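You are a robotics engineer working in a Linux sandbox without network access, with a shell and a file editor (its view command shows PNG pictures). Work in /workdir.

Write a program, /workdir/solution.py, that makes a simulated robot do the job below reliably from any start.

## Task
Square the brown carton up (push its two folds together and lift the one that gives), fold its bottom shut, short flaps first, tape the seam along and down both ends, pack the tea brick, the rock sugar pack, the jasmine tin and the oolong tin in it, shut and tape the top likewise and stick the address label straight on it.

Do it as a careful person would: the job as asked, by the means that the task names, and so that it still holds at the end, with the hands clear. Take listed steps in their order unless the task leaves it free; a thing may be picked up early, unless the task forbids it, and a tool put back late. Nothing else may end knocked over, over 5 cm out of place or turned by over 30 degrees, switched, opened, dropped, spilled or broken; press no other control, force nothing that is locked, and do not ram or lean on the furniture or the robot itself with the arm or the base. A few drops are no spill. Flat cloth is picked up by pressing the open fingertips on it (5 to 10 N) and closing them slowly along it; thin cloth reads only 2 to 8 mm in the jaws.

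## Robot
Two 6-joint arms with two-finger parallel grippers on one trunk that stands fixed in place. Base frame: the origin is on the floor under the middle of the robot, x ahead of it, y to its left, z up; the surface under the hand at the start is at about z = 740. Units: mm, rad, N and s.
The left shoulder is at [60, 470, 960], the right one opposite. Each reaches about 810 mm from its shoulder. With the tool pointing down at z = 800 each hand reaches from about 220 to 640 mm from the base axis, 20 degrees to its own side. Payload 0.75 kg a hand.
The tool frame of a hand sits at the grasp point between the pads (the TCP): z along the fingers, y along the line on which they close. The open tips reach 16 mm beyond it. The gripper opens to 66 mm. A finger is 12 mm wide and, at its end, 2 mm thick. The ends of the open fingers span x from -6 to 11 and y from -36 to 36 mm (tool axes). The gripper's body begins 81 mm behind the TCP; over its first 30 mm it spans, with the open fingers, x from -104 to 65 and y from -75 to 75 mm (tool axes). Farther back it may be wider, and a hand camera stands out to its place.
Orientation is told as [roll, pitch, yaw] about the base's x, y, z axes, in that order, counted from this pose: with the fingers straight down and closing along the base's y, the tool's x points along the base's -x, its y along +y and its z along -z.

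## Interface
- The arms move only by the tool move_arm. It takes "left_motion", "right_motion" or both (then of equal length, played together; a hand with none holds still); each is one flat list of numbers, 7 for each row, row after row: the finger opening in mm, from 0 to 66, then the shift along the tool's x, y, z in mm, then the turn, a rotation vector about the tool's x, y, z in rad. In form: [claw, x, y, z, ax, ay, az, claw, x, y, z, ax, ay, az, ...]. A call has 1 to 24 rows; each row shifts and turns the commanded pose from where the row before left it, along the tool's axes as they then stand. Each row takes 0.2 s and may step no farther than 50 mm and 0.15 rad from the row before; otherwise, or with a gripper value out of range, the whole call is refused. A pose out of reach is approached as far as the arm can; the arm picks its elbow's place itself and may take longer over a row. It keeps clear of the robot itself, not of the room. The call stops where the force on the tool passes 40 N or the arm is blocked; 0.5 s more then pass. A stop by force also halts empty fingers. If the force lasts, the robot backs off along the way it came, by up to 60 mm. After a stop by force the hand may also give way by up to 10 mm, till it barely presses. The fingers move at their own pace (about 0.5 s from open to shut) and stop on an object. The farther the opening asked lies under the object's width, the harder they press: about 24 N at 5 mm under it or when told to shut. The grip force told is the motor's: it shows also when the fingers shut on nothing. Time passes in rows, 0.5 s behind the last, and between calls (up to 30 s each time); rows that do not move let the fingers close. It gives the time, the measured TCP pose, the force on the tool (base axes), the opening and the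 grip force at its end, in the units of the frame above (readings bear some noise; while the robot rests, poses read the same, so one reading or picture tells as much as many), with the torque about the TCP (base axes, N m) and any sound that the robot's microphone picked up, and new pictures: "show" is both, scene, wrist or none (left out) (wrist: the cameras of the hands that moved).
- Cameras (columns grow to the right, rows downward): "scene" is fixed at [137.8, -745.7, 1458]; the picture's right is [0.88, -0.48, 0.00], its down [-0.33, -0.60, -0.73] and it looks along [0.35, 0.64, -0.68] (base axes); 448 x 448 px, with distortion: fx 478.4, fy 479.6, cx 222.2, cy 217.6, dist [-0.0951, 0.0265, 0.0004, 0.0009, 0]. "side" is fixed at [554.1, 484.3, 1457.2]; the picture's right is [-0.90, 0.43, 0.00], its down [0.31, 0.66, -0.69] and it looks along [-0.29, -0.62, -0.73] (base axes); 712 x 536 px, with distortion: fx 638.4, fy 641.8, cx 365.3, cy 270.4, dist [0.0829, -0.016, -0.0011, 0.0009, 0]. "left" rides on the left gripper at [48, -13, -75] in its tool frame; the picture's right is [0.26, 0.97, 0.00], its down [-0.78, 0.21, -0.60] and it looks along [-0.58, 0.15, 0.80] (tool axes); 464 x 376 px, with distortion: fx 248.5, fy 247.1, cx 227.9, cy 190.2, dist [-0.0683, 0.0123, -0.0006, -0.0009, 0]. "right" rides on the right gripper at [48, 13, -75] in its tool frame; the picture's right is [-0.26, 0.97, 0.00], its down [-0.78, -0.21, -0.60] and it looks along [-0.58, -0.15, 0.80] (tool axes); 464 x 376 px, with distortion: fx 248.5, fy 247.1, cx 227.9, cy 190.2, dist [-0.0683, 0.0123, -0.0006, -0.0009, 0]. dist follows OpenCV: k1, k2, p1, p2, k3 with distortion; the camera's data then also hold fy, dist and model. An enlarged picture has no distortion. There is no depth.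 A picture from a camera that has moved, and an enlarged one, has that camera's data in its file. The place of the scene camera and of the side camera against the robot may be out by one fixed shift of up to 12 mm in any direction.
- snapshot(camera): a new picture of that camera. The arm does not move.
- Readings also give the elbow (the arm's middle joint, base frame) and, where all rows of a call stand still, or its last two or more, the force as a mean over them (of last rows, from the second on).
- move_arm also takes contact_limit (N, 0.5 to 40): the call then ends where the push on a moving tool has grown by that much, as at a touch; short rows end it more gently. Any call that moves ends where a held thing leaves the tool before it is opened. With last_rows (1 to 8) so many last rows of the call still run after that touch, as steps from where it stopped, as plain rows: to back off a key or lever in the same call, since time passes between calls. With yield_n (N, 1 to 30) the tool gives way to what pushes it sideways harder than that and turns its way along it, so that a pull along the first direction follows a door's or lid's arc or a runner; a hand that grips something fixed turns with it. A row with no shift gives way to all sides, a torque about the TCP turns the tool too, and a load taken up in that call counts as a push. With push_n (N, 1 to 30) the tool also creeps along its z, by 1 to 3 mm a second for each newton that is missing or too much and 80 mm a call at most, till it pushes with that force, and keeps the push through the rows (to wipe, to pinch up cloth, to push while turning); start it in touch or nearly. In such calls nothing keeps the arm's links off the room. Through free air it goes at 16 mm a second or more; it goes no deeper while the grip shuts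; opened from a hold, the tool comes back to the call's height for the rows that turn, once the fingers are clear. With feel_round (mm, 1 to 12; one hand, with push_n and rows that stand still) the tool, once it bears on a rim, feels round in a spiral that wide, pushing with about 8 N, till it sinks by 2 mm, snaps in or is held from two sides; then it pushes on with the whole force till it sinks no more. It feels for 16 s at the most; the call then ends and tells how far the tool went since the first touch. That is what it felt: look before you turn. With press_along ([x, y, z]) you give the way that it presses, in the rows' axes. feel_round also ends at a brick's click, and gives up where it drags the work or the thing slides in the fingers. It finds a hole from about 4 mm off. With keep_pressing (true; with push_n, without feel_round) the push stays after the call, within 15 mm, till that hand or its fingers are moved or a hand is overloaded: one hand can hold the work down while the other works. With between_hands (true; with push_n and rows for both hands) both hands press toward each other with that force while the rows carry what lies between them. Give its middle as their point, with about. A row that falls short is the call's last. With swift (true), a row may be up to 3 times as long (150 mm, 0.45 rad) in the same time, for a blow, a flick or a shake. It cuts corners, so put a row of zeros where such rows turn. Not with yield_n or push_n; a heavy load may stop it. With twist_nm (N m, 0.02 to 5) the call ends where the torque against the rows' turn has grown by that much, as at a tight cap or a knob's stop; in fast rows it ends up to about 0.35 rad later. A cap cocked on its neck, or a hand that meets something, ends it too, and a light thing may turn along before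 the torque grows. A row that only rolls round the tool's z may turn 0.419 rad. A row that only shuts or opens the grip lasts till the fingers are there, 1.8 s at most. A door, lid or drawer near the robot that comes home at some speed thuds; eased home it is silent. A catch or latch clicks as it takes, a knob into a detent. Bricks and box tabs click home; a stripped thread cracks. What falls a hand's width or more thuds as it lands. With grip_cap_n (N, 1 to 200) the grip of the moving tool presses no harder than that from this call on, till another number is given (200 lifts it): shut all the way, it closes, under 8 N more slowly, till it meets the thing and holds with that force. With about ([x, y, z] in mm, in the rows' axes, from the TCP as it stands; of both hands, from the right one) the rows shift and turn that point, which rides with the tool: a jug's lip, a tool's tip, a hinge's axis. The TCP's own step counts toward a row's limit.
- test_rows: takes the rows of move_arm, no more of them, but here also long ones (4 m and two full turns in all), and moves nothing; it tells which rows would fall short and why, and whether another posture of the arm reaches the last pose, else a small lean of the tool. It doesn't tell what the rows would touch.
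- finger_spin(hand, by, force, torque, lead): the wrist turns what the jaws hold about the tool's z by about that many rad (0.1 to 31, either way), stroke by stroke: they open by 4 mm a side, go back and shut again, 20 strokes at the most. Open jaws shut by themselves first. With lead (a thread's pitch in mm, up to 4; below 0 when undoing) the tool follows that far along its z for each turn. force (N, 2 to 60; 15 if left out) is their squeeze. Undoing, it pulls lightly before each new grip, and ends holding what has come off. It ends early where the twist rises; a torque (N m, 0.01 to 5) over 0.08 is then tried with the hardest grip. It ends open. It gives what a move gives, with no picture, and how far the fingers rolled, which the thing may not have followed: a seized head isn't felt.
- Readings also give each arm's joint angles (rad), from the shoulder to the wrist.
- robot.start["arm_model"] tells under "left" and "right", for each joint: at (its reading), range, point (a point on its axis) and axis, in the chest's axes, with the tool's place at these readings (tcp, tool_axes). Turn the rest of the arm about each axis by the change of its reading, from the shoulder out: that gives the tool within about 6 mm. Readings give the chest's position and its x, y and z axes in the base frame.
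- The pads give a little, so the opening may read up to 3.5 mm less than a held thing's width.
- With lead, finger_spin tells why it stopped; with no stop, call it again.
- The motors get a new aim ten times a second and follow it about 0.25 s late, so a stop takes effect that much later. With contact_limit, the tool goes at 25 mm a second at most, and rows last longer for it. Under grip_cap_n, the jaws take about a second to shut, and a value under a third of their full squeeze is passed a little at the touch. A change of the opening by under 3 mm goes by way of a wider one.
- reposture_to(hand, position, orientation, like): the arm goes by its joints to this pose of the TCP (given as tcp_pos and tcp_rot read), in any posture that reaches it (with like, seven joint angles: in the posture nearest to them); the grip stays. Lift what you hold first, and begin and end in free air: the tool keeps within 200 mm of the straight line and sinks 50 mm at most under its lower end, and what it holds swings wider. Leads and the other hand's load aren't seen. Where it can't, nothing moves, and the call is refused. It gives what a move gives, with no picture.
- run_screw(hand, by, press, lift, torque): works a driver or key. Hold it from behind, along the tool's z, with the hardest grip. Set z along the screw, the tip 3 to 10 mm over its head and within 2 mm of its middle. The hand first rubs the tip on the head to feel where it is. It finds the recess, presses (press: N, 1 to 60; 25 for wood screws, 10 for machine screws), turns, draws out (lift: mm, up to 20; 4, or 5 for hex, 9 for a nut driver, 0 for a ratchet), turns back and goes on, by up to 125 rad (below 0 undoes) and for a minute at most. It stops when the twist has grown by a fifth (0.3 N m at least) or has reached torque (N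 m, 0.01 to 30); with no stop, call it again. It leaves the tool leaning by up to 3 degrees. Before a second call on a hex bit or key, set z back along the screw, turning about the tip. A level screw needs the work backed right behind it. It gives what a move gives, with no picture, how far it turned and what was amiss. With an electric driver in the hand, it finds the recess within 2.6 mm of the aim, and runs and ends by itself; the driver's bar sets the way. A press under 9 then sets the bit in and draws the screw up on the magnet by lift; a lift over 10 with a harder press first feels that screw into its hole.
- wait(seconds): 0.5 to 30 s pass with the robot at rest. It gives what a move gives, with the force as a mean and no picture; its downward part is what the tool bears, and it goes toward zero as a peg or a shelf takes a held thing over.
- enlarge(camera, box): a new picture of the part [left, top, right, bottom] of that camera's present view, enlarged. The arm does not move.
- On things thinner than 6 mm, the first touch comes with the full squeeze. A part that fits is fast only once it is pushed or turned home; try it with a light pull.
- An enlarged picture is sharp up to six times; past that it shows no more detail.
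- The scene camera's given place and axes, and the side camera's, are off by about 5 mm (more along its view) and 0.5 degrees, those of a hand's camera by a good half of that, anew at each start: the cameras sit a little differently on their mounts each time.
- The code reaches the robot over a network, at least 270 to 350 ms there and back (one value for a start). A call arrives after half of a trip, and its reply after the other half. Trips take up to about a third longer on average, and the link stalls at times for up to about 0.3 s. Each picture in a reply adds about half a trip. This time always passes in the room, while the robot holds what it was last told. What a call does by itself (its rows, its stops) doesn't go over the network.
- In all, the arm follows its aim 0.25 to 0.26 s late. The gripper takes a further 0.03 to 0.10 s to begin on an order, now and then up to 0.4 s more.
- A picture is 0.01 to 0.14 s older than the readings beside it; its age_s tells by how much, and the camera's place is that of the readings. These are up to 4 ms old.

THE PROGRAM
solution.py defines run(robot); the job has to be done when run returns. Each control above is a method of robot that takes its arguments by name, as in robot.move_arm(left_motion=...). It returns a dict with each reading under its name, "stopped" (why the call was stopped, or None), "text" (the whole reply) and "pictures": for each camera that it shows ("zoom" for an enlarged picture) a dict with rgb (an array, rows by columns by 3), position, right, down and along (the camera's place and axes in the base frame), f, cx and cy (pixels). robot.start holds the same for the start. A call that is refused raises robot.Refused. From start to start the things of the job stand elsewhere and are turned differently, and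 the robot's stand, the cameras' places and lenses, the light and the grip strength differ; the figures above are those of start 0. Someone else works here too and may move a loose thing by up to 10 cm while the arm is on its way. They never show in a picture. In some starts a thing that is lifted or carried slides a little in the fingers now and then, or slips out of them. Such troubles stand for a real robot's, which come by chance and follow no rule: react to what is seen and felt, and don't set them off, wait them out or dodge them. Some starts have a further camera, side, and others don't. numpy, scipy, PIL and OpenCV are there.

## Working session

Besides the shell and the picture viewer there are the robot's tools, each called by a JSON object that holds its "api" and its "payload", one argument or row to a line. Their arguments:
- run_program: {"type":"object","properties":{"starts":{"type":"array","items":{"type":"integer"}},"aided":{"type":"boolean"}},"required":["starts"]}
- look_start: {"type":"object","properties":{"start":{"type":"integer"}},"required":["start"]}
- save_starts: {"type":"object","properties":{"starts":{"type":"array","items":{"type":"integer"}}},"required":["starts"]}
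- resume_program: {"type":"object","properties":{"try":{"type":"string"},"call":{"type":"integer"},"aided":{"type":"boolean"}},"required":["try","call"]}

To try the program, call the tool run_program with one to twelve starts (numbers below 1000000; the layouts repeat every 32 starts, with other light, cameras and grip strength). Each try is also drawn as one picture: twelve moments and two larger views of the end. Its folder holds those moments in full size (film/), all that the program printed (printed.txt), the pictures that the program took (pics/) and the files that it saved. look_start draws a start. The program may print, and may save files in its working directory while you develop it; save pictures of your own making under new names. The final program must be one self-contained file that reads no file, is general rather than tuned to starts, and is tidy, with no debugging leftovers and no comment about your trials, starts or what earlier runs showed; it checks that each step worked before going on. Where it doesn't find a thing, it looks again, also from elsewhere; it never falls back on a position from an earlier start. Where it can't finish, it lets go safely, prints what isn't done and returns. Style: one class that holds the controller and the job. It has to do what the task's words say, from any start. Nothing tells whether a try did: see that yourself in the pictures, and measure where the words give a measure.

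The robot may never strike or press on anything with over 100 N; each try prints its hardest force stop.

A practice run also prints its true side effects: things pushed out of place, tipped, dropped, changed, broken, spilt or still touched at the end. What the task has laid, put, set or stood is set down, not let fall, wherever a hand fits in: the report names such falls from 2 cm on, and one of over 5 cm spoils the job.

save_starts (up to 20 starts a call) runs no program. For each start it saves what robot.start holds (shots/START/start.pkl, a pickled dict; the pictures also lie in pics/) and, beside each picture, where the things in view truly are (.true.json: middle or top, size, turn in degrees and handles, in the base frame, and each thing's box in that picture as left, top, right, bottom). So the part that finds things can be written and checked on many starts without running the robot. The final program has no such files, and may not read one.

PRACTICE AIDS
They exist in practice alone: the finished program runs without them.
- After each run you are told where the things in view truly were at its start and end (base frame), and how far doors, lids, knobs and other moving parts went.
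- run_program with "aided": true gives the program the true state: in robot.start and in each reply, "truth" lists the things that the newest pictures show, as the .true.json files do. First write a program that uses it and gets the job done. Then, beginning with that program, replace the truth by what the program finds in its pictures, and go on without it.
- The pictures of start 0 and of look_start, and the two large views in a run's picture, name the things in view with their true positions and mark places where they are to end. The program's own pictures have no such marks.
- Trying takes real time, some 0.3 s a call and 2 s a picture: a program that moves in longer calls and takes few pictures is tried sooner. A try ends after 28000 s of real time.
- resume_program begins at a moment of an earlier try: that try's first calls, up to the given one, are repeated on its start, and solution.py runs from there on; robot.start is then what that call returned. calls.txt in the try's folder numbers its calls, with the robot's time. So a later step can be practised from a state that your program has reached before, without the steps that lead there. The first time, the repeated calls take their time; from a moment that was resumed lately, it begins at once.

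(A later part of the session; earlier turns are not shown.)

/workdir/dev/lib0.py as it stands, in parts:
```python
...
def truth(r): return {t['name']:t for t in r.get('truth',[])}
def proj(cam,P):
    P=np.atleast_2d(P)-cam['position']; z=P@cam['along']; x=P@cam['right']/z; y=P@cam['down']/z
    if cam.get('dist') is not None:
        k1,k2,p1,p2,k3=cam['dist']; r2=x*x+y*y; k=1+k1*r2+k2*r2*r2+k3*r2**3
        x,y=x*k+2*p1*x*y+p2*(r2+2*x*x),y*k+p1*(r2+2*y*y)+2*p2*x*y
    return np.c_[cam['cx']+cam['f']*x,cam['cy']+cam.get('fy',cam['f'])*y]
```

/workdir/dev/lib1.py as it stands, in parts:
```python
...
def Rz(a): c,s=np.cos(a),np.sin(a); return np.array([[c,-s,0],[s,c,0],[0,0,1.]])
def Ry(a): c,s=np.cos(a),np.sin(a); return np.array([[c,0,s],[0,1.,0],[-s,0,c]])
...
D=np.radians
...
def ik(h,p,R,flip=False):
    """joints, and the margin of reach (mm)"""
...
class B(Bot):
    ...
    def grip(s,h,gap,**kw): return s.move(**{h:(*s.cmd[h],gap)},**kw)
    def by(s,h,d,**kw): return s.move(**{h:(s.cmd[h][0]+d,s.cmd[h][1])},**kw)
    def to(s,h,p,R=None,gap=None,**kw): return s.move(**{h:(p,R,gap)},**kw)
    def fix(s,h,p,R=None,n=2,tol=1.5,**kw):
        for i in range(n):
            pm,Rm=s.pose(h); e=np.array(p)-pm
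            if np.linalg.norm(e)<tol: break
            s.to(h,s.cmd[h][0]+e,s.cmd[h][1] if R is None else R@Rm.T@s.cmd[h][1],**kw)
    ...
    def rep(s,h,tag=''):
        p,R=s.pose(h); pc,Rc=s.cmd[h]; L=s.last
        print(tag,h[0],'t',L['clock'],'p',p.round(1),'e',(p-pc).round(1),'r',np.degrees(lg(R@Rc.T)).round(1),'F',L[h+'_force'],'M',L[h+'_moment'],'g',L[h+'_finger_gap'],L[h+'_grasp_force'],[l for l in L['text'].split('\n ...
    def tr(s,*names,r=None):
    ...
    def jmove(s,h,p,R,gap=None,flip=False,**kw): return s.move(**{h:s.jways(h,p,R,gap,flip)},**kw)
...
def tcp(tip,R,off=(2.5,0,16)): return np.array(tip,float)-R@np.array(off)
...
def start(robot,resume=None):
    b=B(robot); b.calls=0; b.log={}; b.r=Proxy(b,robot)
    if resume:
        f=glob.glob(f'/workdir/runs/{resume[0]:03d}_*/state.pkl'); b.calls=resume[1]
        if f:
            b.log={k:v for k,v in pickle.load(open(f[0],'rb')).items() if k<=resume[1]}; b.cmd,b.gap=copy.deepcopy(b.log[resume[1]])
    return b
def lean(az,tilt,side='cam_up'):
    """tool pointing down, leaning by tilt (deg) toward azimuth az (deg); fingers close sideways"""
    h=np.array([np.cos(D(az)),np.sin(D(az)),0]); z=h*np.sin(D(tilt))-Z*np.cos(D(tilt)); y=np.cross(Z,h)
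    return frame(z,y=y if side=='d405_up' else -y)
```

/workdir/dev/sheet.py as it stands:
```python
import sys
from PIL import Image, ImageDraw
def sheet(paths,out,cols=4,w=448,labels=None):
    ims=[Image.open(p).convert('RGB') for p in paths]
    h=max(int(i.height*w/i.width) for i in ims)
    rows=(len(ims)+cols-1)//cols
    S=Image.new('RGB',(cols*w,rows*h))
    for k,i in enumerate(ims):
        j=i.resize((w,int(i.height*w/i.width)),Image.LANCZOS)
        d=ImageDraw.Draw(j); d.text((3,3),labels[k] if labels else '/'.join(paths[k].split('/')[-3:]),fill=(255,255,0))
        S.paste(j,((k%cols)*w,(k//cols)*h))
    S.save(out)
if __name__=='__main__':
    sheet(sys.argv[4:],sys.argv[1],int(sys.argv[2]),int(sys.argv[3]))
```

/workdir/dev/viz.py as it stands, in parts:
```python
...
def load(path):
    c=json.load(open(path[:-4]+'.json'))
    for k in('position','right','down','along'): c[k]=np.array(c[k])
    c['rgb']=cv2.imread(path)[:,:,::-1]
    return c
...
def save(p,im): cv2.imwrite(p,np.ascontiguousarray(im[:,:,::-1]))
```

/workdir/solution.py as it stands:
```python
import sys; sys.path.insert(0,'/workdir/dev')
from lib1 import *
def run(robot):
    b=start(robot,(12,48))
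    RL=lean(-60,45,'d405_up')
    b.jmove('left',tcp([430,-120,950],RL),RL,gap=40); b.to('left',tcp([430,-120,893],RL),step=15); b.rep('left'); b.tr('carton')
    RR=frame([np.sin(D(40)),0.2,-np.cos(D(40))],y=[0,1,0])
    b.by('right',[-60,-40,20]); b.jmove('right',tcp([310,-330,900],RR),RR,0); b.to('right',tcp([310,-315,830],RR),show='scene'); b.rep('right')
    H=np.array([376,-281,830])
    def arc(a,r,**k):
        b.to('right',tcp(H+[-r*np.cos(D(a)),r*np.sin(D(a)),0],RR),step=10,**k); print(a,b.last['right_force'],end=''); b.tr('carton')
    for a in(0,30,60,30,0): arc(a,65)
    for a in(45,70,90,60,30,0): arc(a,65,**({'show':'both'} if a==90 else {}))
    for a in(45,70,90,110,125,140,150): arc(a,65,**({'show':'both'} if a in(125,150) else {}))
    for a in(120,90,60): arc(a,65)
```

View /workdir/tmp/s.png

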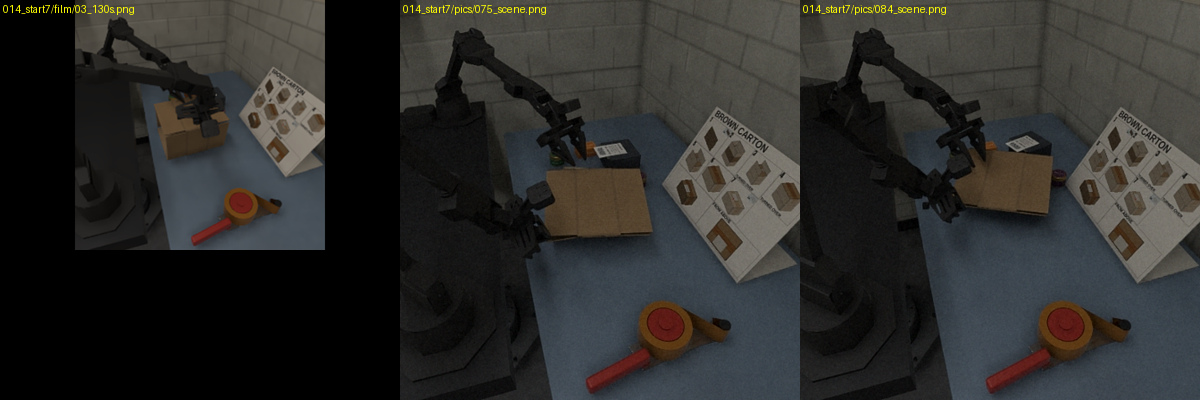

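```bash
cd /workdir
cat >> dev/lib1.py <<'E'
ROLLER=np.array([235,-33.5,0])
def gunframe(az,phi):
    """hanging gun: tool points level toward azimuth az; phi as for a top surface"""
    w=-np.array([np.cos(D(az)),np.sin(D(az)),0]); t=np.cross(w,Z); f=D(phi)
    u=np.cos(f)*Z-np.sin(f)*t; v=np.sin(f)*Z+np.cos(f)*t
    return np.column_stack([u,v,w])
def gunpose(P,G,g=(50,0,0)): return np.array(P,float)+G@(np.array(g)-ROLLER),G@np.diag([-1.,1,-1])
def zoom(b,P,half=45,cam='scene'):
    c=b.r.start['pictures'].get(cam) or CAMS[cam]; u,v=proj(c,np.array(P,float))[0]; h,w=c['rgb'].shape[:2]
    u=min(max(u,half),w-half); v=min(max(v,half),h-half)
    return b.r.enlarge(camera=cam,box=[int(u-half),int(v-half),int(u+half),int(v+half)])
CAMS=pickle.load(open('/workdir/shots/7/start.pkl','rb'))['pictures']
E
cat > dev/e1.py <<'E'
import sys; sys.path.insert(0,'/workdir/dev')
from lib1 import *
def run(robot):
    b=start(robot)
    G=Rz(D(10)); R=G@np.diag([-1.,1,-1]); p=np.array([360,-624,769.])+G@[50,0,6]
    b.jmove('right',p+[0,0,110],R,50); b.to('right',p+[0,0,30]); b.fix('right',p+[0,0,30],n=1); b.by('right',[0,0,-30],step=15); b.grip('right',0); b.rep('right')
    b.by('right',[0,0,200],step=20,show='wrist'); b.rep('right'); b.tr('gun')
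    RL=lean(-60,40,'d405_up')
    b.jmove('left',tcp([420,-110,800],RL),RL,gap=0); b.to('left',tcp([420,-110,735],RL),step=15); b.rep('left')
    g=(50,0,4)
    G=gunframe(0,170)
    b.jmove('right',*gunpose([420,-420,820],G,g),show='both'); b.rep('right'); b.tr('gun')
    for z in(780,770,762,756):
        b.to('right',*gunpose([420,-420,z],G,g),step=10); b.rep('right',z); b.tr('gun')
    zoom(b,[420,-420,770])
    for y in(-400,-370,-330,-290):
        b.to('right',*gunpose([420,y,756],G,g),step=8); b.rep('right',y); b.tr('carton')
    print(b.last['text'][:1500]); zoom(b,[420,-350,770],60)
    b.to('right',*gunpose([420,-280,800],G,g),step=8,show='both'); b.rep('right'); b.tr('carton','gun','tape');zoom(b,[420,-350,770],60)
E
cp dev/e1.py solution.py; python3 -c "
import sys; sys.path.insert(0,'dev')
from lib1 import *
for y in(-420,-280):
  for z in (756,820): print(ik('right',*gunpose([420,y,z],gunframe(0,170))))
print(gunframe(0,180))"
```

```text
(array([ 0.3 ,  0.21,  2.77, -2.84,  1.42, -0.22]), np.float64(437.4659436747819))
(array([ 0.3 , -0.15,  2.75, -2.8 ,  1.06, -0.35]), np.float64(431.4881882357862))
(array([ 0.87,  0.31,  2.49, -2.25,  1.36, -0.44]), np.float64(357.43367745973956))
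(array([ 0.87,  0.06,  2.48, -2.18,  1.2 , -0.66]), np.float64(353.3435242779077))
[[-0.  0. -1.]
 [-0. -1. -0.]
 [-1.  0. -0.]]
```

{"api": "run_program", "payload": {
  "starts": [7],
  "aided": true
}}

```text
start 7: the program ran to its end; ended at 41 s after 22 calls; force stops 0; side effects: parcel left is still touched; parcel gun is still touched; picture: runs/015_start7/film.png
truly, at the start (base frame, mm): brown carton middle [420.0, -190.0, 742.0], turned -90.0 degrees; tea brick middle [449.0, 41.0, 753.0], turned 155.0 degrees; brown carton inside top [375.0, -190.0, 823.0], turned -90.0 degrees; rock sugar pack middle [527.0, 179.0, 758.0], turned -177.0 degrees; jasmine tin middle [410.0, 151.0, 760.0], turned 84.0 degrees; oolong tin middle [618.0, -65.0, 760.0], turned -180.0 degrees; address label middle [583.0, 60.0, 815.0], turned -90.0 degrees; brown carton front bottom flap middle [329.0, -190.0, 742.0], turned to 0.0 degrees (shut 90.0, open 0.0); brown carton left bottom flap middle [333.0, -160.0, 748.0], turned to 0.0 degrees (shut 90.0, open 0.0); brown carton back bottom flap middle [329.0, -350.0, 751.0], turned to 0.0 degrees (shut 90.0, open 0.0); brown carton left wall middle [420.0, -160.0, 748.0], turned to 2.0 degrees (shut 90.0, open 0.0); brown carton back wall middle [420.0, -350.0, 751.0], turned to 178.0 degrees (shut 90.0, open 0.0); brown carton right bottom flap middle [333.0, -380.0, 745.0], turned to -0.0 degrees (shut 90.0, open 0.0); brown carton right wall middle [420.0, -380.0, 745.0], turned to 2.0 degrees (shut 90.0, open 0.0); brown carton left top flap middle [507.0, -160.0, 748.0], turned to 0.0 degrees (shut 90.0, open 0.0); brown carton front top flap middle [511.0, -190.0, 742.0], turned to 0.0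 degrees (shut 90.0, open 0.0)
truly, at the end (base frame, mm): brown carton middle [423.0, -195.0, 742.0], turned -91.0 degrees; tea brick middle [449.0, 41.0, 753.0], turned 155.0 degrees; brown carton inside top [378.0, -195.0, 823.0], turned -91.0 degrees; rock sugar pack middle [527.0, 179.0, 758.0], turned -177.0 degrees; jasmine tin middle [410.0, 151.0, 760.0], turned 84.0 degrees; oolong tin middle [618.0, -65.0, 760.0], turned -180.0 degrees; address label middle [583.0, 60.0, 815.0], turned -90.0 degrees; brown carton left wall middle [423.0, -165.0, 748.0], turned to 2.0 degrees (shut 90.0, open 0.0); red tape gun middle [417.0, -302.0, 936.0], turned -94.0 degrees; brown carton left bottom flap middle [336.0, -164.0, 748.0], turned to 0.0 degrees (shut 90.0, open 0.0); brown carton left top flap middle [510.0, -166.0, 748.0], turned to 0.0 degrees (shut 90.0, open 0.0); brown carton front bottom flap middle [331.0, -194.0, 742.0], turned to 0.1 degrees (shut 90.0, open 0.0); brown carton front top flap middle [514.0, -196.0, 742.0], turned to 0.0 degrees (shut 90.0, open 0.0); brown carton back wall middle [421.0, -355.0, 751.0], turned to 178.0 degrees (shut 90.0, open 0.0); brown carton back bottom flap middle [330.0, -354.0, 751.0], turned to 0.0 degrees (shut 90.0, open 0.0); brown carton right wall middle [421.0, -386.0, 745.0], turned to 2.0 degrees (shut 90.0, open 0.0)
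truly, parts that move: brown carton front bottom flap turns from 90 (shut) to 0 (open) degrees: 0 at the start, 0 to 0.1 on the way, 0.1 at the end; brown carton left bottom flap turns from 90 (shut) to 0 (open) degrees: 0 at the start, 0 to 0 on the way, 0 at the end; brown carton back bottom flap turns from 90 (shut) to 0 (open) degrees: 0 at the start, 0 to 0 on the way, 0 at the end; brown carton left wall turns from 90 (shut) to 0 (open) degrees: 2 at the start, 2 to 2 on the way, 2 at the end; brown carton back wall turns from 90 (shut) to 0 (open) degrees: 178 at the start, 178 to 178 on the way, 178 at the end; brown carton right bottom flap turns from 90 (shut) to 0 (open) degrees: -0 at the start, -0 to -0 on the way, -0 at the end; brown carton right wall turns from 90 (shut) to 0 (open) degrees: 2 at the start, 2 to 2 on the way, 2 at the end; brown carton left top flap turns from 90 (shut) to 0 (open) degrees: 0 at the start, 0 to 0 on the way, 0 at the end
lt': 93, 'foot_top_z': [750.0, 1075.0], 'handles': [[416.0, -408.0, 1002.0]]}
756 r t 29.4 p [ 419.5 -420.3  956.1] e [ 3.5  0.6 12.1] r [ 0.5 -2.1 -0.2] F [-1.9, -1.1, 12.1] M [-0.04, 0.24, 0.0] g 21.8 32.6 
   {'name': 'red tape gun', 'centre': [423.0, -439.0, 912.0], 'size': [307.0, 125.0, 58.0], 'yaw': -73.0, 'tilt': 93, 'foot_top_z': [750.0, 1075.0], 'handles': [[418.0, -407.0, 1002.0]]}
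-400 r t 31.4 p [ 418.8 -402.5  955.9] e [ 2.8 -1.6 11.9] r [ 1.  -1.9 -0.5] F [-0.5, -2.3, 7.6] M [0.04, -0.12, 0.02] g 21.8 32.6 
   carton ([423.0, -195.0, 742.0], -91.0, 0) BW=178 LW=2 RW=2
-370 r t 33.0 p [ 419.  -372.1  956. ] e [ 3.  -1.2 12. ] r [ 1.1 -2.  -0.5] F [-2.1, -2.9, 10.3] M [0.02, 0.09, 0.03] g 21.8 32.8 
   carton ([423.0, -195.0, 742.0], -91.0, 0) BW=178 LW=2 RW=2
-330 r t 35.0 p [ 419.7 -333.6  955.9] e [ 3.7 -2.7 11.9] r [ 1.1 -1.9 -0.4] F [-2.2, -3.3, 10.9] M [0.04, 0.05, 0.01] g 21.8 32.9 
   carton ([423.0, -195.0, 742.0], -91.0, 0) BW=178 LW=2 RW=2
-290 r t 36.9 p [ 419.7 -293.6  955.6] e [ 3.7 -2.7 11.6] r [ 0.9 -1.5 -0.3] F [-1.4, -2.5, 10.0] M [-0.02, 0.1, 0.03] g 21.8 32.9 
   carton ([423.0, -195.0, 742.0], -91.0, 0) BW=178 LW=2 RW=2
clock: 36.9
left_tcp_pos: [422.1, -103.7, 758.9]
left_tcp_rot: [0.005, -0.714, -1.044]
left_force: [-1.3, 2.9, 5.7]
left_moment: [0.03, 0.06, 0.03]
left_finger_gap: 0.0
left_grasp_force: 22.7
left_joint angles: [1.0, 1.038, 0.0, 1.061, 0.072, 0.33, -0.101]
left_elbow: [216.0, 227.2, 1060.9]
right_tcp_pos: [419.7, -293.6, 955.6]
right_tcp_rot: [1.74, 1.41, -1.41]
right_force: [-1.4, -2.5, 10.0]
right_moment: [-0.02, 0.1, 0.03]
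right_finger_gap: 21.8
right_grasp_force: 32.9
right_joint angles: [0.84, 0.274, 0.0, 2.524, -2.272, 1.374, -0.419]
right_elbow: [153.1, -367.0, 1232.9]
right joints allow a turn about the tool's z of: [3.491, -2.618]
chest position: [-0.1, 0.2, 960.1]
chest axes: [[1.0, 0.0, 0.0002], [0.0, 1.0, -0.0001], [-0.0002, 0.0001, 1.0]]
 r t 39.5 p [ 416.3 -283.5  977.7] e [  0.3  -2.6 -10.3] r [-0.7  1.5 -0.2] F [0.3, -0.8, -8.3] M [0.13, -0.12, 0.02] g 21.8 33.0 
   carton ([423.0, -195.0, 742.0], -91.0, 0) BW=178 LW=2 RW=2
   {'name': 'red tape gun', 'centre': [417.0, -302.0, 935.0], 'size': [307.0, 125.0, 58.0], 'yaw': -95.0, 'tilt': 89, 'foot_top_z': [773.0, 1098.0], 'handles': [[417.0, -269.0, 1024.0]]}
   {'name': 'red tape gun', 'centre': [417.0, -302.0, 935.0], 'size': [307.0, 125.0, 58.0], 'yaw': -95.0, 'tilt': 89, 'foot_top_z': [773.0, 1098.0], 'handles': [[417.0, -269.0, 1024.0]]}
```

```bash
cd /workdir; head -22 runs/015_start7/printed.txt | cut -c1-260; python3 dev/sheet.py tmp/s.png 3 448 $(ls runs/015_start7/pics/*.png | grep -v 000_ | tail -7)
```

```text
 r t 8.0 p [ 409.4 -614.2  773.9] e [4.6 5.3 1. ] r [ 0.7 -0.2  0. ] F [1.9, 0.9, 5.0] M [-0.06, 0.19, 0.0] g 21.8 32.9 
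 r t 10.9 p [ 402.  -613.1  956.5] e [ -2.8   6.4 -16.4] r [1.8 2.4 0.4] F [0.1, -0.5, -7.4] M [-0.13, 0.23, 0.08] g 21.8 33.2 
   {'name': 'red tape gun', 'centre': [441.0, -590.0, 948.0], 'size': [307.0, 125.0, 58.0], 'yaw': 10.0, 'tilt': 5, 'foot_top_z': [906.0, 990.0], 'handles': [[352.0, -624.0, 955.0]]}
 l t 16.4 p [ 421.3 -102.6  759.1] e [ 5.5  0.2 10.2] r [-0.5 -0.4  0.3] F [-2.8, 6.9, 7.4] M [0.05, 0.06, 0.0] g 0.0 22.5 
 r t 23.9 p [ 417.4 -421.3 1001.1] e [ 1.4 -0.4 -6.9] r [ 0.6  1.4 -0.4] F [3.5, 0.7, -7.6] M [0.13, -0.05, -0.04] g 21.8 33.0 
   {'name': 'red tape gun', 'centre': [420.0, -440.0, 957.0], 'size': [307.0, 125.0, 58.0], 'yaw': -82.0, 'tilt': 91, 'foot_top_z': [795.0, 1119.0], 'handles': [[417.0, -409.0, 1047.0]]}
780 r t 26.1 p [ 417.8 -420.   967.3] e [ 1.8  0.9 -0.7] r [0.5 0.8 0.1] F [0.5, 1.1, -1.1] M [0.04, 0.17, -0.03] g 21.8 32.7 
   {'name': 'red tape gun', 'centre': [421.0, -439.0, 923.0], 'size': [307.0, 125.0, 58.0], 'yaw': -78.0, 'tilt': 92, 'foot_top_z': [761.0, 1085.0], 'handles': [[417.0, -407.0, 1013.0]]}
770 r t 27.2 p [ 417.6 -420.7  957.3] e [ 1.6  0.2 -0.7] r [ 0.5  0.7 -0.1] F [0.3, 0.4, -0.8] M [0.06, 0.15, -0.05] g 21.8 32.4 
   {'name': 'red tape gun', 'centre': [421.0, -440.0, 913.0], 'size': [307.0, 125.0, 58.0], 'yaw': -78.0, 'tilt': 92, 'foot_top_z': [751.0, 1075.0], 'handles': [[417.0, -408.0, 1003.0]]}
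762 r t 28.3 p [ 417.6 -420.2  956.8] e [1.6 0.7 6.8] r [ 0.5 -0.9 -0.1] F [-2.9, -1.3, 7.9] M [0.0, 0.28, -0.02] g 21.8 32.8 
   {'name': 'red tape gun', 'centre': [421.0, -439.0, 913.0], 'size': [307.0, 125.0, 58.0], 'yaw': -70.0, 'tilt': 93, 'foot_top_z': [750.0, 1075.0], 'handles': [[416.0, -408.0, 1002.0]]}
756 r t 29.4 p [ 419.5 -420.3  956.1] e [ 3.5  0.6 12.1] r [ 0.5 -2.1 -0.2] F [-1.9, -1.1, 12.1] M [-0.04, 0.24, 0.0] g 21.8 32.6 
   {'name': 'red tape gun', 'centre': [423.0, -439.0, 912.0], 'size': [307.0, 125.0, 58.0], 'yaw': -73.0, 'tilt': 93, 'foot_top_z': [750.0, 1075.0], 'handles': [[418.0, -407.0, 1002.0]]}
-400 r t 31.4 p [ 418.8 -402.5  955.9] e [ 2.8 -1.6 11.9] r [ 1.  -1.9 -0.5] F [-0.5, -2.3, 7.6] M [0.04, -0.12, 0.02] g 21.8 32.6 
   carton ([423.0, -195.0, 742.0], -91.0, 0) BW=178 LW=2 RW=2
-370 r t 33.0 p [ 419.  -372.1  956. ] e [ 3.  -1.2 12. ] r [ 1.1 -2.  -0.5] F [-2.1, -2.9, 10.3] M [0.02, 0.09, 0.03] g 21.8 32.8 
   carton ([423.0, -195.0, 742.0], -91.0, 0) BW=178 LW=2 RW=2
-330 r t 35.0 p [ 419.7 -333.6  955.9] e [ 3.7 -2.7 11.9] r [ 1.1 -1.9 -0.4] F [-2.2, -3.3, 10.9] M [0.04, 0.05, 0.01] g 21.8 32.9 
   carton ([423.0, -195.0, 742.0], -91.0, 0) BW=178 LW=2 RW=2
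-290 r t 36.9 p [ 419.7 -293.6  955.6] e [ 3.7 -2.7 11.6] r [ 0.9 -1.5 -0.3] F [-1.4, -2.5, 10.0] M [-0.02, 0.1, 0.03] g 21.8 32.9 
   carton ([423.0, -195.0, 742.0], -91.0, 0) BW=178 LW=2 RW=2
```

View /workdir/tmp/s.png

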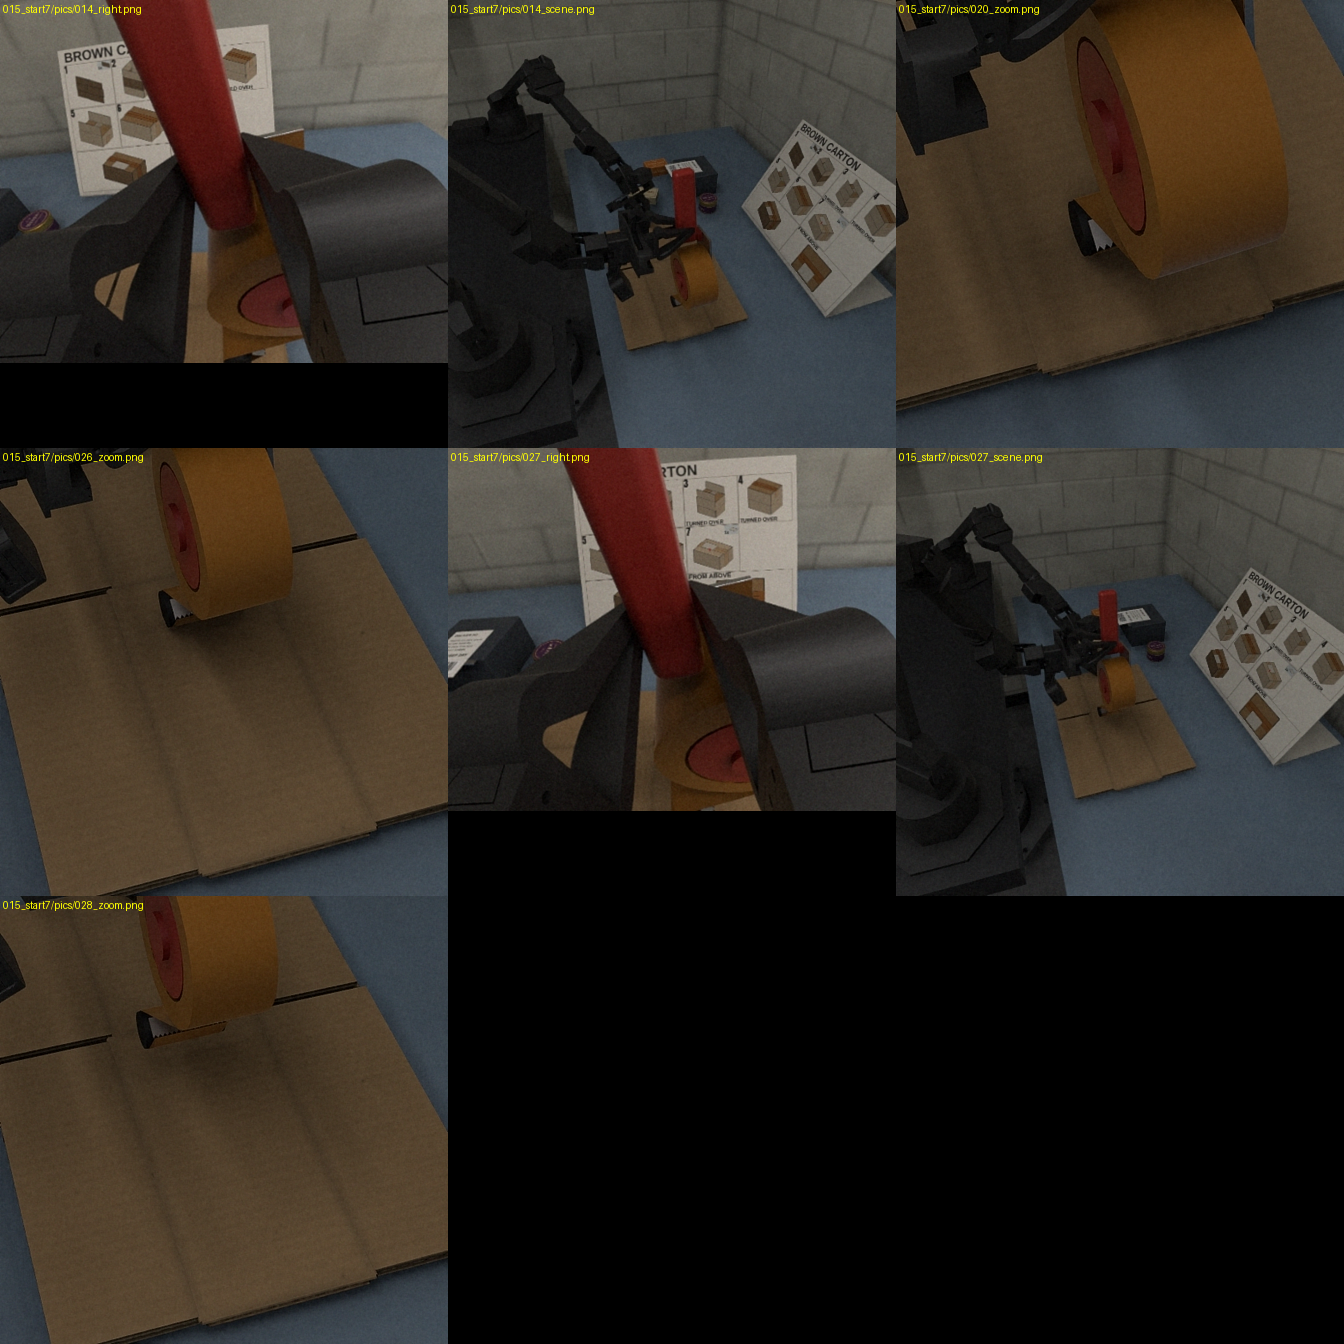

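```bash
cd /workdir; python3 - <<'E'
from PIL import Image, ImageEnhance
import numpy as np
ims=[]
for f,box in(('015_start7/pics/020_zoom',(.3,.3,.8,.75)),('015_start7/pics/028_zoom',(.22,.15,.62,.5)),('005_start7/pics/014_zoom',(0,.3,.55,.85)),('005_start7/pics/008_zoom',(.3,.4,.9,1))):
    i=Image.open(f'runs/{f}.png'); print(i.size); w,h=i.size
    j=i.crop((int(box[0]*w),int(box[1]*h),int(box[2]*w),int(box[3]*h))).resize((560,500),Image.LANCZOS)
    ims.append(np.clip((np.array(j.convert('RGB'))/255.)**.6*300,0,255).astype(np.uint8))
Image.fromarray(np.vstack([np.hstack(ims[:2]),np.hstack(ims[2:])])).save('tmp/s.png')
E
```

```text
(448, 448)
(448, 448)
(464, 380)
(464, 380)
```

View /workdir/tmp/s.png

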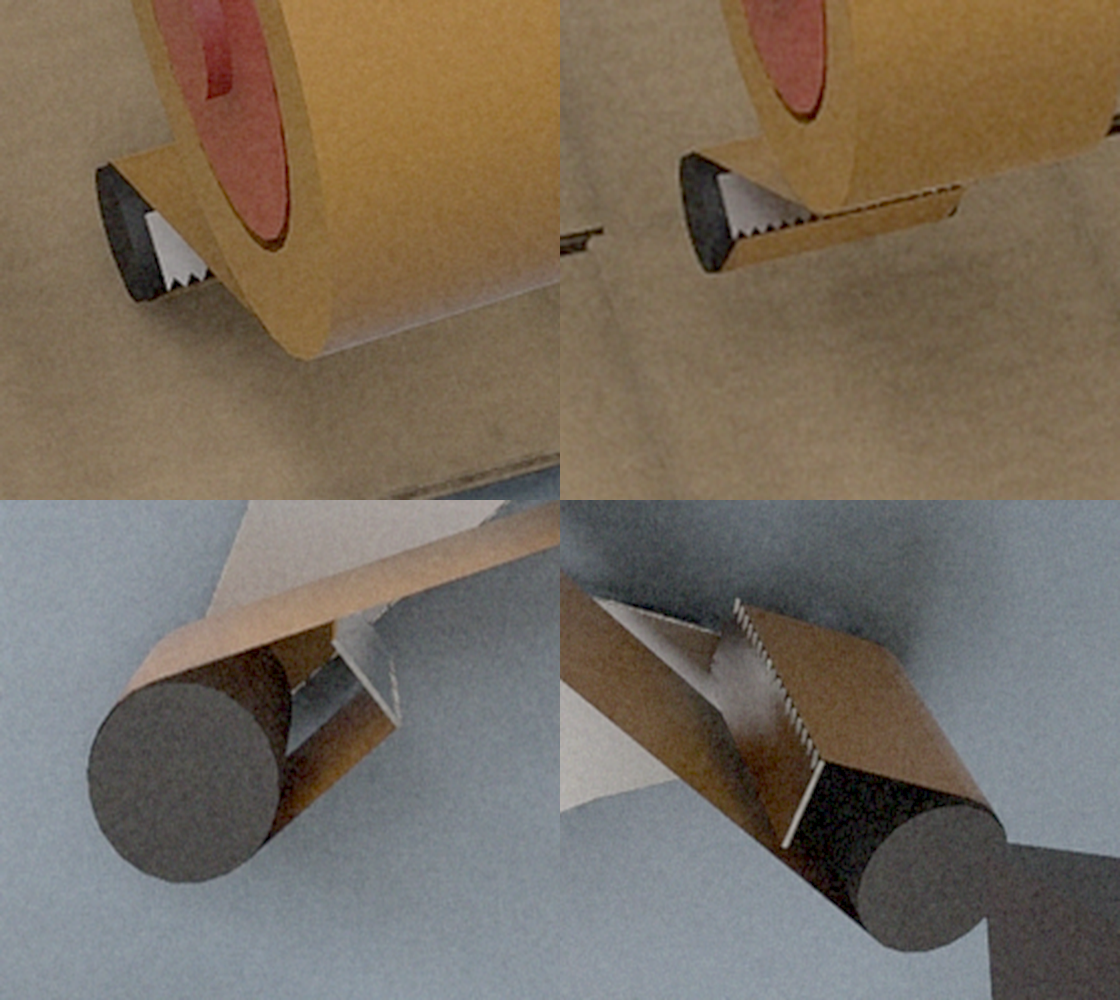

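```bash
cd /workdir; cat runs/015_start7/calls.txt | sed -n 8,14p; cat >> dev/lib1.py <<'E'
def gunrep(b):
    t=truth(b.last).get('red tape gun')
    if not t: return print('   no gun')
    d=np.array(t['centre'])-t['handles'][0]; print('   gun c',t['centre'],'d',d,'tilt',t['tilt'],'foot',t['foot_top_z'][0])
E
cat > dev/e1.py <<'E'
import sys; sys.path.insert(0,'/workdir/dev')
from lib1 import *
def run(robot):
    b=start(robot,(15,22))
    g=(50,0,4)
    for phi,pit,z,y0,y1 in((170,3.5,756,-430,-380),(135,3.5,754,-430,-380),(135,6,748,-430,-380),(205,3.5,754,-400,-350),(170,3.5,754,-350,-420)):
        G=Ry(D(pit))@gunframe(0,phi)
        b.to('right',*gunpose([420,y0,800],G,g)); b.to('right',*gunpose([420,y0,z],G,g),step=10,hold=5); b.rep('right',(phi,pit,z)); gunrep(b)
        b.to('right',*gunpose([420,y1,z],G,g),step=5); b.rep('right'); gunrep(b)
        b.to('right',*gunpose([420,y1+10,795],G,g),step=8); b.rep('right'); zoom(b,[420,-390,760],45)
E
cp dev/e1.py solution.py
```

```text
8 16.4 s move_arm
9 22.1 s move_arm
10 23.9 s move_arm
11 26.1 s move_arm
12 27.2 s move_arm
13 28.3 s move_arm
14 29.4 s move_arm
```

{"api": "resume_program", "payload": {
  "try": "015_start7",
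  "call": 22,
  "aided": true
}}

```text
start 7: the program ran to its end; ended at 92 s after 25 calls; force stops 0; side effects: parcel left is still touched; parcel gun is still touched; picture: runs/016_start7/film.png
truly, at the start (base frame, mm): brown carton middle [420.0, -190.0, 742.0], turned -90.0 degrees; tea brick middle [449.0, 41.0, 753.0], turned 155.0 degrees; brown carton inside top [375.0, -190.0, 823.0], turned -90.0 degrees; rock sugar pack middle [527.0, 179.0, 758.0], turned -177.0 degrees; jasmine tin middle [410.0, 151.0, 760.0], turned 84.0 degrees; oolong tin middle [618.0, -65.0, 760.0], turned -180.0 degrees; address label middle [583.0, 60.0, 815.0], turned -90.0 degrees; brown carton front bottom flap middle [329.0, -190.0, 742.0], turned to 0.0 degrees (shut 90.0, open 0.0); brown carton left bottom flap middle [333.0, -160.0, 748.0], turned to 0.0 degrees (shut 90.0, open 0.0); brown carton back bottom flap middle [329.0, -350.0, 751.0], turned to 0.0 degrees (shut 90.0, open 0.0); brown carton left wall middle [420.0, -160.0, 748.0], turned to 2.0 degrees (shut 90.0, open 0.0); brown carton back wall middle [420.0, -350.0, 751.0], turned to 178.0 degrees (shut 90.0, open 0.0); brown carton right bottom flap middle [333.0, -380.0, 745.0], turned to -0.0 degrees (shut 90.0, open 0.0); brown carton right wall middle [420.0, -380.0, 745.0], turned to 2.0 degrees (shut 90.0, open 0.0); brown carton left top flap middle [507.0, -160.0, 748.0], turned to 0.0 degrees (shut 90.0, open 0.0); brown carton front top flap middle [511.0, -190.0, 742.0], turned to 0.0 degrees (shut 90.0, open 0.0)
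truly, at the end (base frame, mm): brown carton middle [423.0, -196.0, 742.0], turned -91.0 degrees; tea brick middle [449.0, 41.0, 753.0], turned 155.0 degrees; brown carton inside top [378.0, -195.0, 823.0], turned -91.0 degrees; rock sugar pack middle [527.0, 179.0, 758.0], turned -177.0 degrees; jasmine tin middle [410.0, 151.0, 760.0], turned 84.0 degrees; oolong tin middle [618.0, -65.0, 760.0], turned -180.0 degrees; address label middle [583.0, 60.0, 815.0], turned -90.0 degrees; brown carton left wall middle [423.0, -166.0, 748.0], turned to 2.0 degrees (shut 90.0, open 0.0); red tape gun middle [421.0, -433.0, 931.0], turned -126.0 degrees; brown carton left bottom flap middle [336.0, -165.0, 748.0], turned to 0.0 degrees (shut 90.0, open 0.0); brown carton left top flap middle [511.0, -167.0, 748.0], turned to 0.0 degrees (shut 90.0, open 0.0); brown carton front bottom flap middle [331.0, -195.0, 742.0], turned to 0.1 degrees (shut 90.0, open 0.0); brown carton front top flap middle [514.0, -197.0, 742.0], turned to 0.1 degrees (shut 90.0, open 0.0); brown carton back wall middle [421.0, -356.0, 751.0], turned to 178.0 degrees (shut 90.0, open 0.0); brown carton right wall middle [421.0, -386.0, 745.0], turned to 2.0 degrees (shut 90.0, open 0.0); brown carton right bottom flap middle [333.0, -385.0, 745.0], turned to -0.0 degrees (shut 90.0, open 0.0)
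truly, parts that move: brown carton front bottom flap turns from 90 (shut) to 0 (open) degrees: 0 at the start, 0 to 0.1 on the way, 0.1 at the end; brown carton left bottom flap turns from 90 (shut) to 0 (open) degrees: 0 at the start, 0 to 0 on the way, 0 at the end; brown carton back bottom flap turns from 90 (shut) to 0 (open) degrees: 0 at the start, 0 to 0 on the way, 0 at the end; brown carton left wall turns from 90 (shut) to 0 (open) degrees: 2 at the start, 2 to 2 on the way, 2 at the end; brown carton back wall turns from 90 (shut) to 0 (open) degrees: 178 at the start, 178 to 178 on the way, 178 at the end; brown carton right bottom flap turns from 90 (shut) to 0 (open) degrees: -0 at the start, -0 to -0 on the way, -0 at the end; brown carton right wall turns from 90 (shut) to 0 (open) degrees: 2 at the start, 2 to 2 on the way, 2 at the end; brown carton left top flap turns from 90 (shut) to 0 (open) degrees: 0 at the start, 0 to 0 on the way, 0 at the end
.9 -0.3] F [-1.9, -2.9, 5.5] M [-0.67, -0.15, 0.04] g 22.1 32.7 
   gun c [429.0, -314.0, 896.0] d [ -1. -81. -49.] tilt 87 foot 747.0
 r t 60.5 p [ 426.5 -267.1  939.4] e [  1.1  -4.2 -10.1] r [-0.5  1.2 -0.4] F [-0.1, -0.4, -8.5] M [0.33, -0.06, 0.0] g 21.8 32.9 
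(135, 6, 748) r t 65.6 p [ 433.7 -319.7  909.7] e [1.5 3.2 7.6] r [-1.3 -1.4  0.5] F [-1.4, 0.4, 7.5] M [-0.96, 0.0, 0.01] g 22.7 32.7 
   gun c [433.0, -358.0, 893.0] d [ -4. -83. -45.] tilt 84 foot 746.0
 r t 68.4 p [ 433.9 -276.7  907.6] e [ 1.7 -3.8  5.5] r [-0.5 -0.2 -0.3] F [-1.8, -3.2, 3.0] M [-0.54, -0.07, 0.07] g 23.0 32.9 
   gun c [432.0, -315.0, 892.0] d [ -6. -84. -44.] tilt 83 foot 746.0
 r t 70.7 p [ 432.1 -267.6  938.3] e [ -0.1  -4.7 -10.8] r [-0.3  1.5 -0.5] F [-0.4, -1.1, -8.5] M [0.32, -0.1, 0.01] g 21.8 33.0 
REACH right [ 426.74 -459.41  952.59] [ 0.06  0.08  2.78 -3.08  1.22  0.18] 438
STOP  ['right hand out of reach, approached as far as the arm can: row 9 (row 9: joint 4 at its end (1 is at the shoulder); short by 25.0 mm and 0.122 rad)']
REACH right [ 427.37 -465.05  942.21] [ 0.03  0.13  2.77 -3.11  1.25  0.23] 437
STOP  ['right hand out of reach, approached as far as the arm can: row 1 (row 1: joint 4 at its end (1 is at the shoulder); short by 6.0 mm and 0.017 rad)']
(205, 3.5, 754) r t 75.2 p [ 426.6 -459.1  947.2] e [0. 0. 0.] r [0. 0. 0.] F [0.8, 0.3, -1.1] M [-0.04, 0.12, 0.05] g 21.8 33.0 
   gun c [422.0, -462.0, 897.0] d [-11.   4. -95.] tilt 84 foot 732.0
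REACH right [ 426.45 -459.03  942.23] [ 0.07  0.13  2.78 -3.06  1.26  0.23] 438
 r t 77.7 p [ 427.4 -460.6  915.7] e [ 2.  -2.1  8.2] r [ 1.1 -1.4 -0.9] F [-1.7, -0.7, 5.9] M [0.67, 0.07, 0.07] g 21.8 33.2 
   gun c [425.0, -451.0, 866.0] d [ -7.  29. -90.] tilt 86 foot 700.0
REACH right [ 425.38 -456.88  914.3 ] [ 0.08  0.32  2.77 -3.06  1.46  0.43] 436
 r t 79.8 p [ 426.1 -450.4  944. ] e [ 0.7 -1.9 -4.5] r [ 0.5  0.4 -0.1] F [2.8, -0.5, -9.3] M [0.02, -0.12, 0.02] g 21.8 33.0 
(170, 3.5, 754) r t 85.1 p [ 428.9 -352.5  955.6] e [ 1.4 -1.6 13.7] r [ 0.7 -2.4  0. ] F [-2.4, -1.4, 10.1] M [0.07, 0.18, 0.01] g 21.8 33.2 
   gun c [428.0, -370.0, 912.0] d [ -3. -30. -90.] tilt 87 foot 750.0
 r t 88.8 p [ 432.2 -417.8  955.5] e [ 4.7  3.1 13.6] r [ 1.3 -3.1  0.5] F [2.4, 1.7, 7.3] M [0.35, -0.16, -0.02] g 21.8 32.7 
   gun c [432.0, -436.0, 912.0] d [ -3. -30. -90.] tilt 88 foot 751.0
 r t 91.0 p [ 424.6 -414.6  974.2] e [-2.9 -3.7 -8.7] r [ 0.4  1.2 -0.2] F [0.1, -0.1, -8.6] M [0.17, -0.09, 0.01] g 21.8 33.2
```

```bash
cd /workdir; head -8 runs/016_start7/printed.txt | cut -c1-260; rm tmp/s.png; python3 dev/sheet.py tmp/s.png 3 400 $(ls runs/016_start7/pics/*zoom.png | tail -5)
```

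```text
(170, 3.5, 756) r t 45.1 p [ 429.4 -428.6  955.7] e [ 1.9  2.3 11.8] r [ 0.6 -2.  -0.3] F [-2.8, -1.3, 11.7] M [0.0, 0.18, 0.0] g 21.8 32.4 
   gun c [430.0, -447.0, 912.0] d [ -1. -31. -90.] tilt 89 foot 750.0
 r t 48.0 p [ 431.4 -384.1  955.8] e [ 3.9 -3.2 11.9] r [ 0.9 -2.  -0.8] F [-1.6, -2.4, 10.9] M [-0.02, -0.13, 0.06] g 21.8 32.9 
   gun c [431.0, -402.0, 912.0] d [ -2. -31. -90.] tilt 89 foot 750.0
 r t 50.1 p [ 425.5 -374.2  971.7] e [ -2.   -3.3 -11.2] r [ 0.1  1.8 -0.4] F [-0.8, -0.4, -8.7] M [0.2, -0.08, 0.0] g 21.8 33.2 
(135, 3.5, 754) r t 55.5 p [ 427.7 -320.7  917.2] e [2.3 2.2 8.7] r [-1.3 -1.3  0.5] F [-0.8, -1.2, 8.0] M [-0.81, -0.04, -0.07] g 21.8 33.0 
   gun c [428.0, -359.0, 898.0] d [ -1. -81. -50.] tilt 87 foot 747.0
 r t 58.4 p [ 428.7 -276.3  914.3] e [ 3.3 -3.4  5.8] r [-0.8 -0.9 -0.3] F [-1.9, -2.9, 5.5] M [-0.67, -0.15, 0.04] g 22.1 32.7 
```

View /workdir/tmp/s.png

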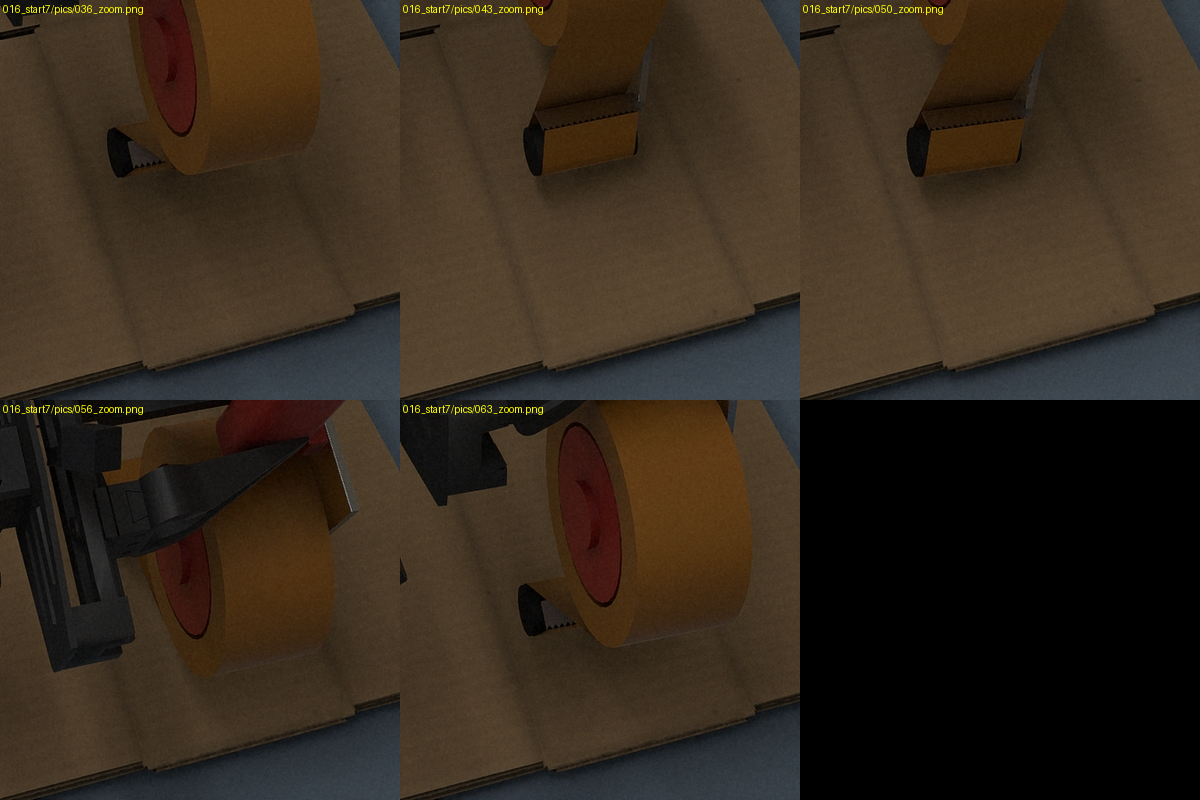

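```bash
cd /workdir; cat > dev/e1.py <<'E'
import sys; sys.path.insert(0,'/workdir/dev')
from lib1 import *
def run(robot):
    b=start(robot,(15,22))
    g=(50,0,4)
    def test(G,p0,p1,z):
        b.to('right',*gunpose([*p0,805],G,g)); b.to('right',*gunpose([*p0,z],G,g),step=10,hold=5); b.rep('right',p0); gunrep(b)
        b.to('right',*gunpose([*p1,z],G,g),step=5); b.rep('right'); b.tr('carton')
        b.to('right',*gunpose([*p1,795],G,g),step=8); b.rep('right'); b.tr('carton'); zoom(b,[*(np.array(p0)+p1)/2,760],50)
    G=Ry(D(3.5))@gunframe(0,155)
    test(G,(530,-450),(530,-380),754)
    test(G,(300,-400),(300,-330),754)
    b.by('left',[0,0,60]); b.by('left',[0,200,100])
    G=Rz(D(90))@G
    b.to('right',*gunpose([460,-300,830],Rz(D(-45))@G,g))
    test(G,(450,-166),(340,-166),752)
    G=Ry(D(3.5))@gunframe(0,155)
    test(G,(590,-480),(590,-430),744)
E
cp dev/e1.py solution.py
```

```text
(no output)
```

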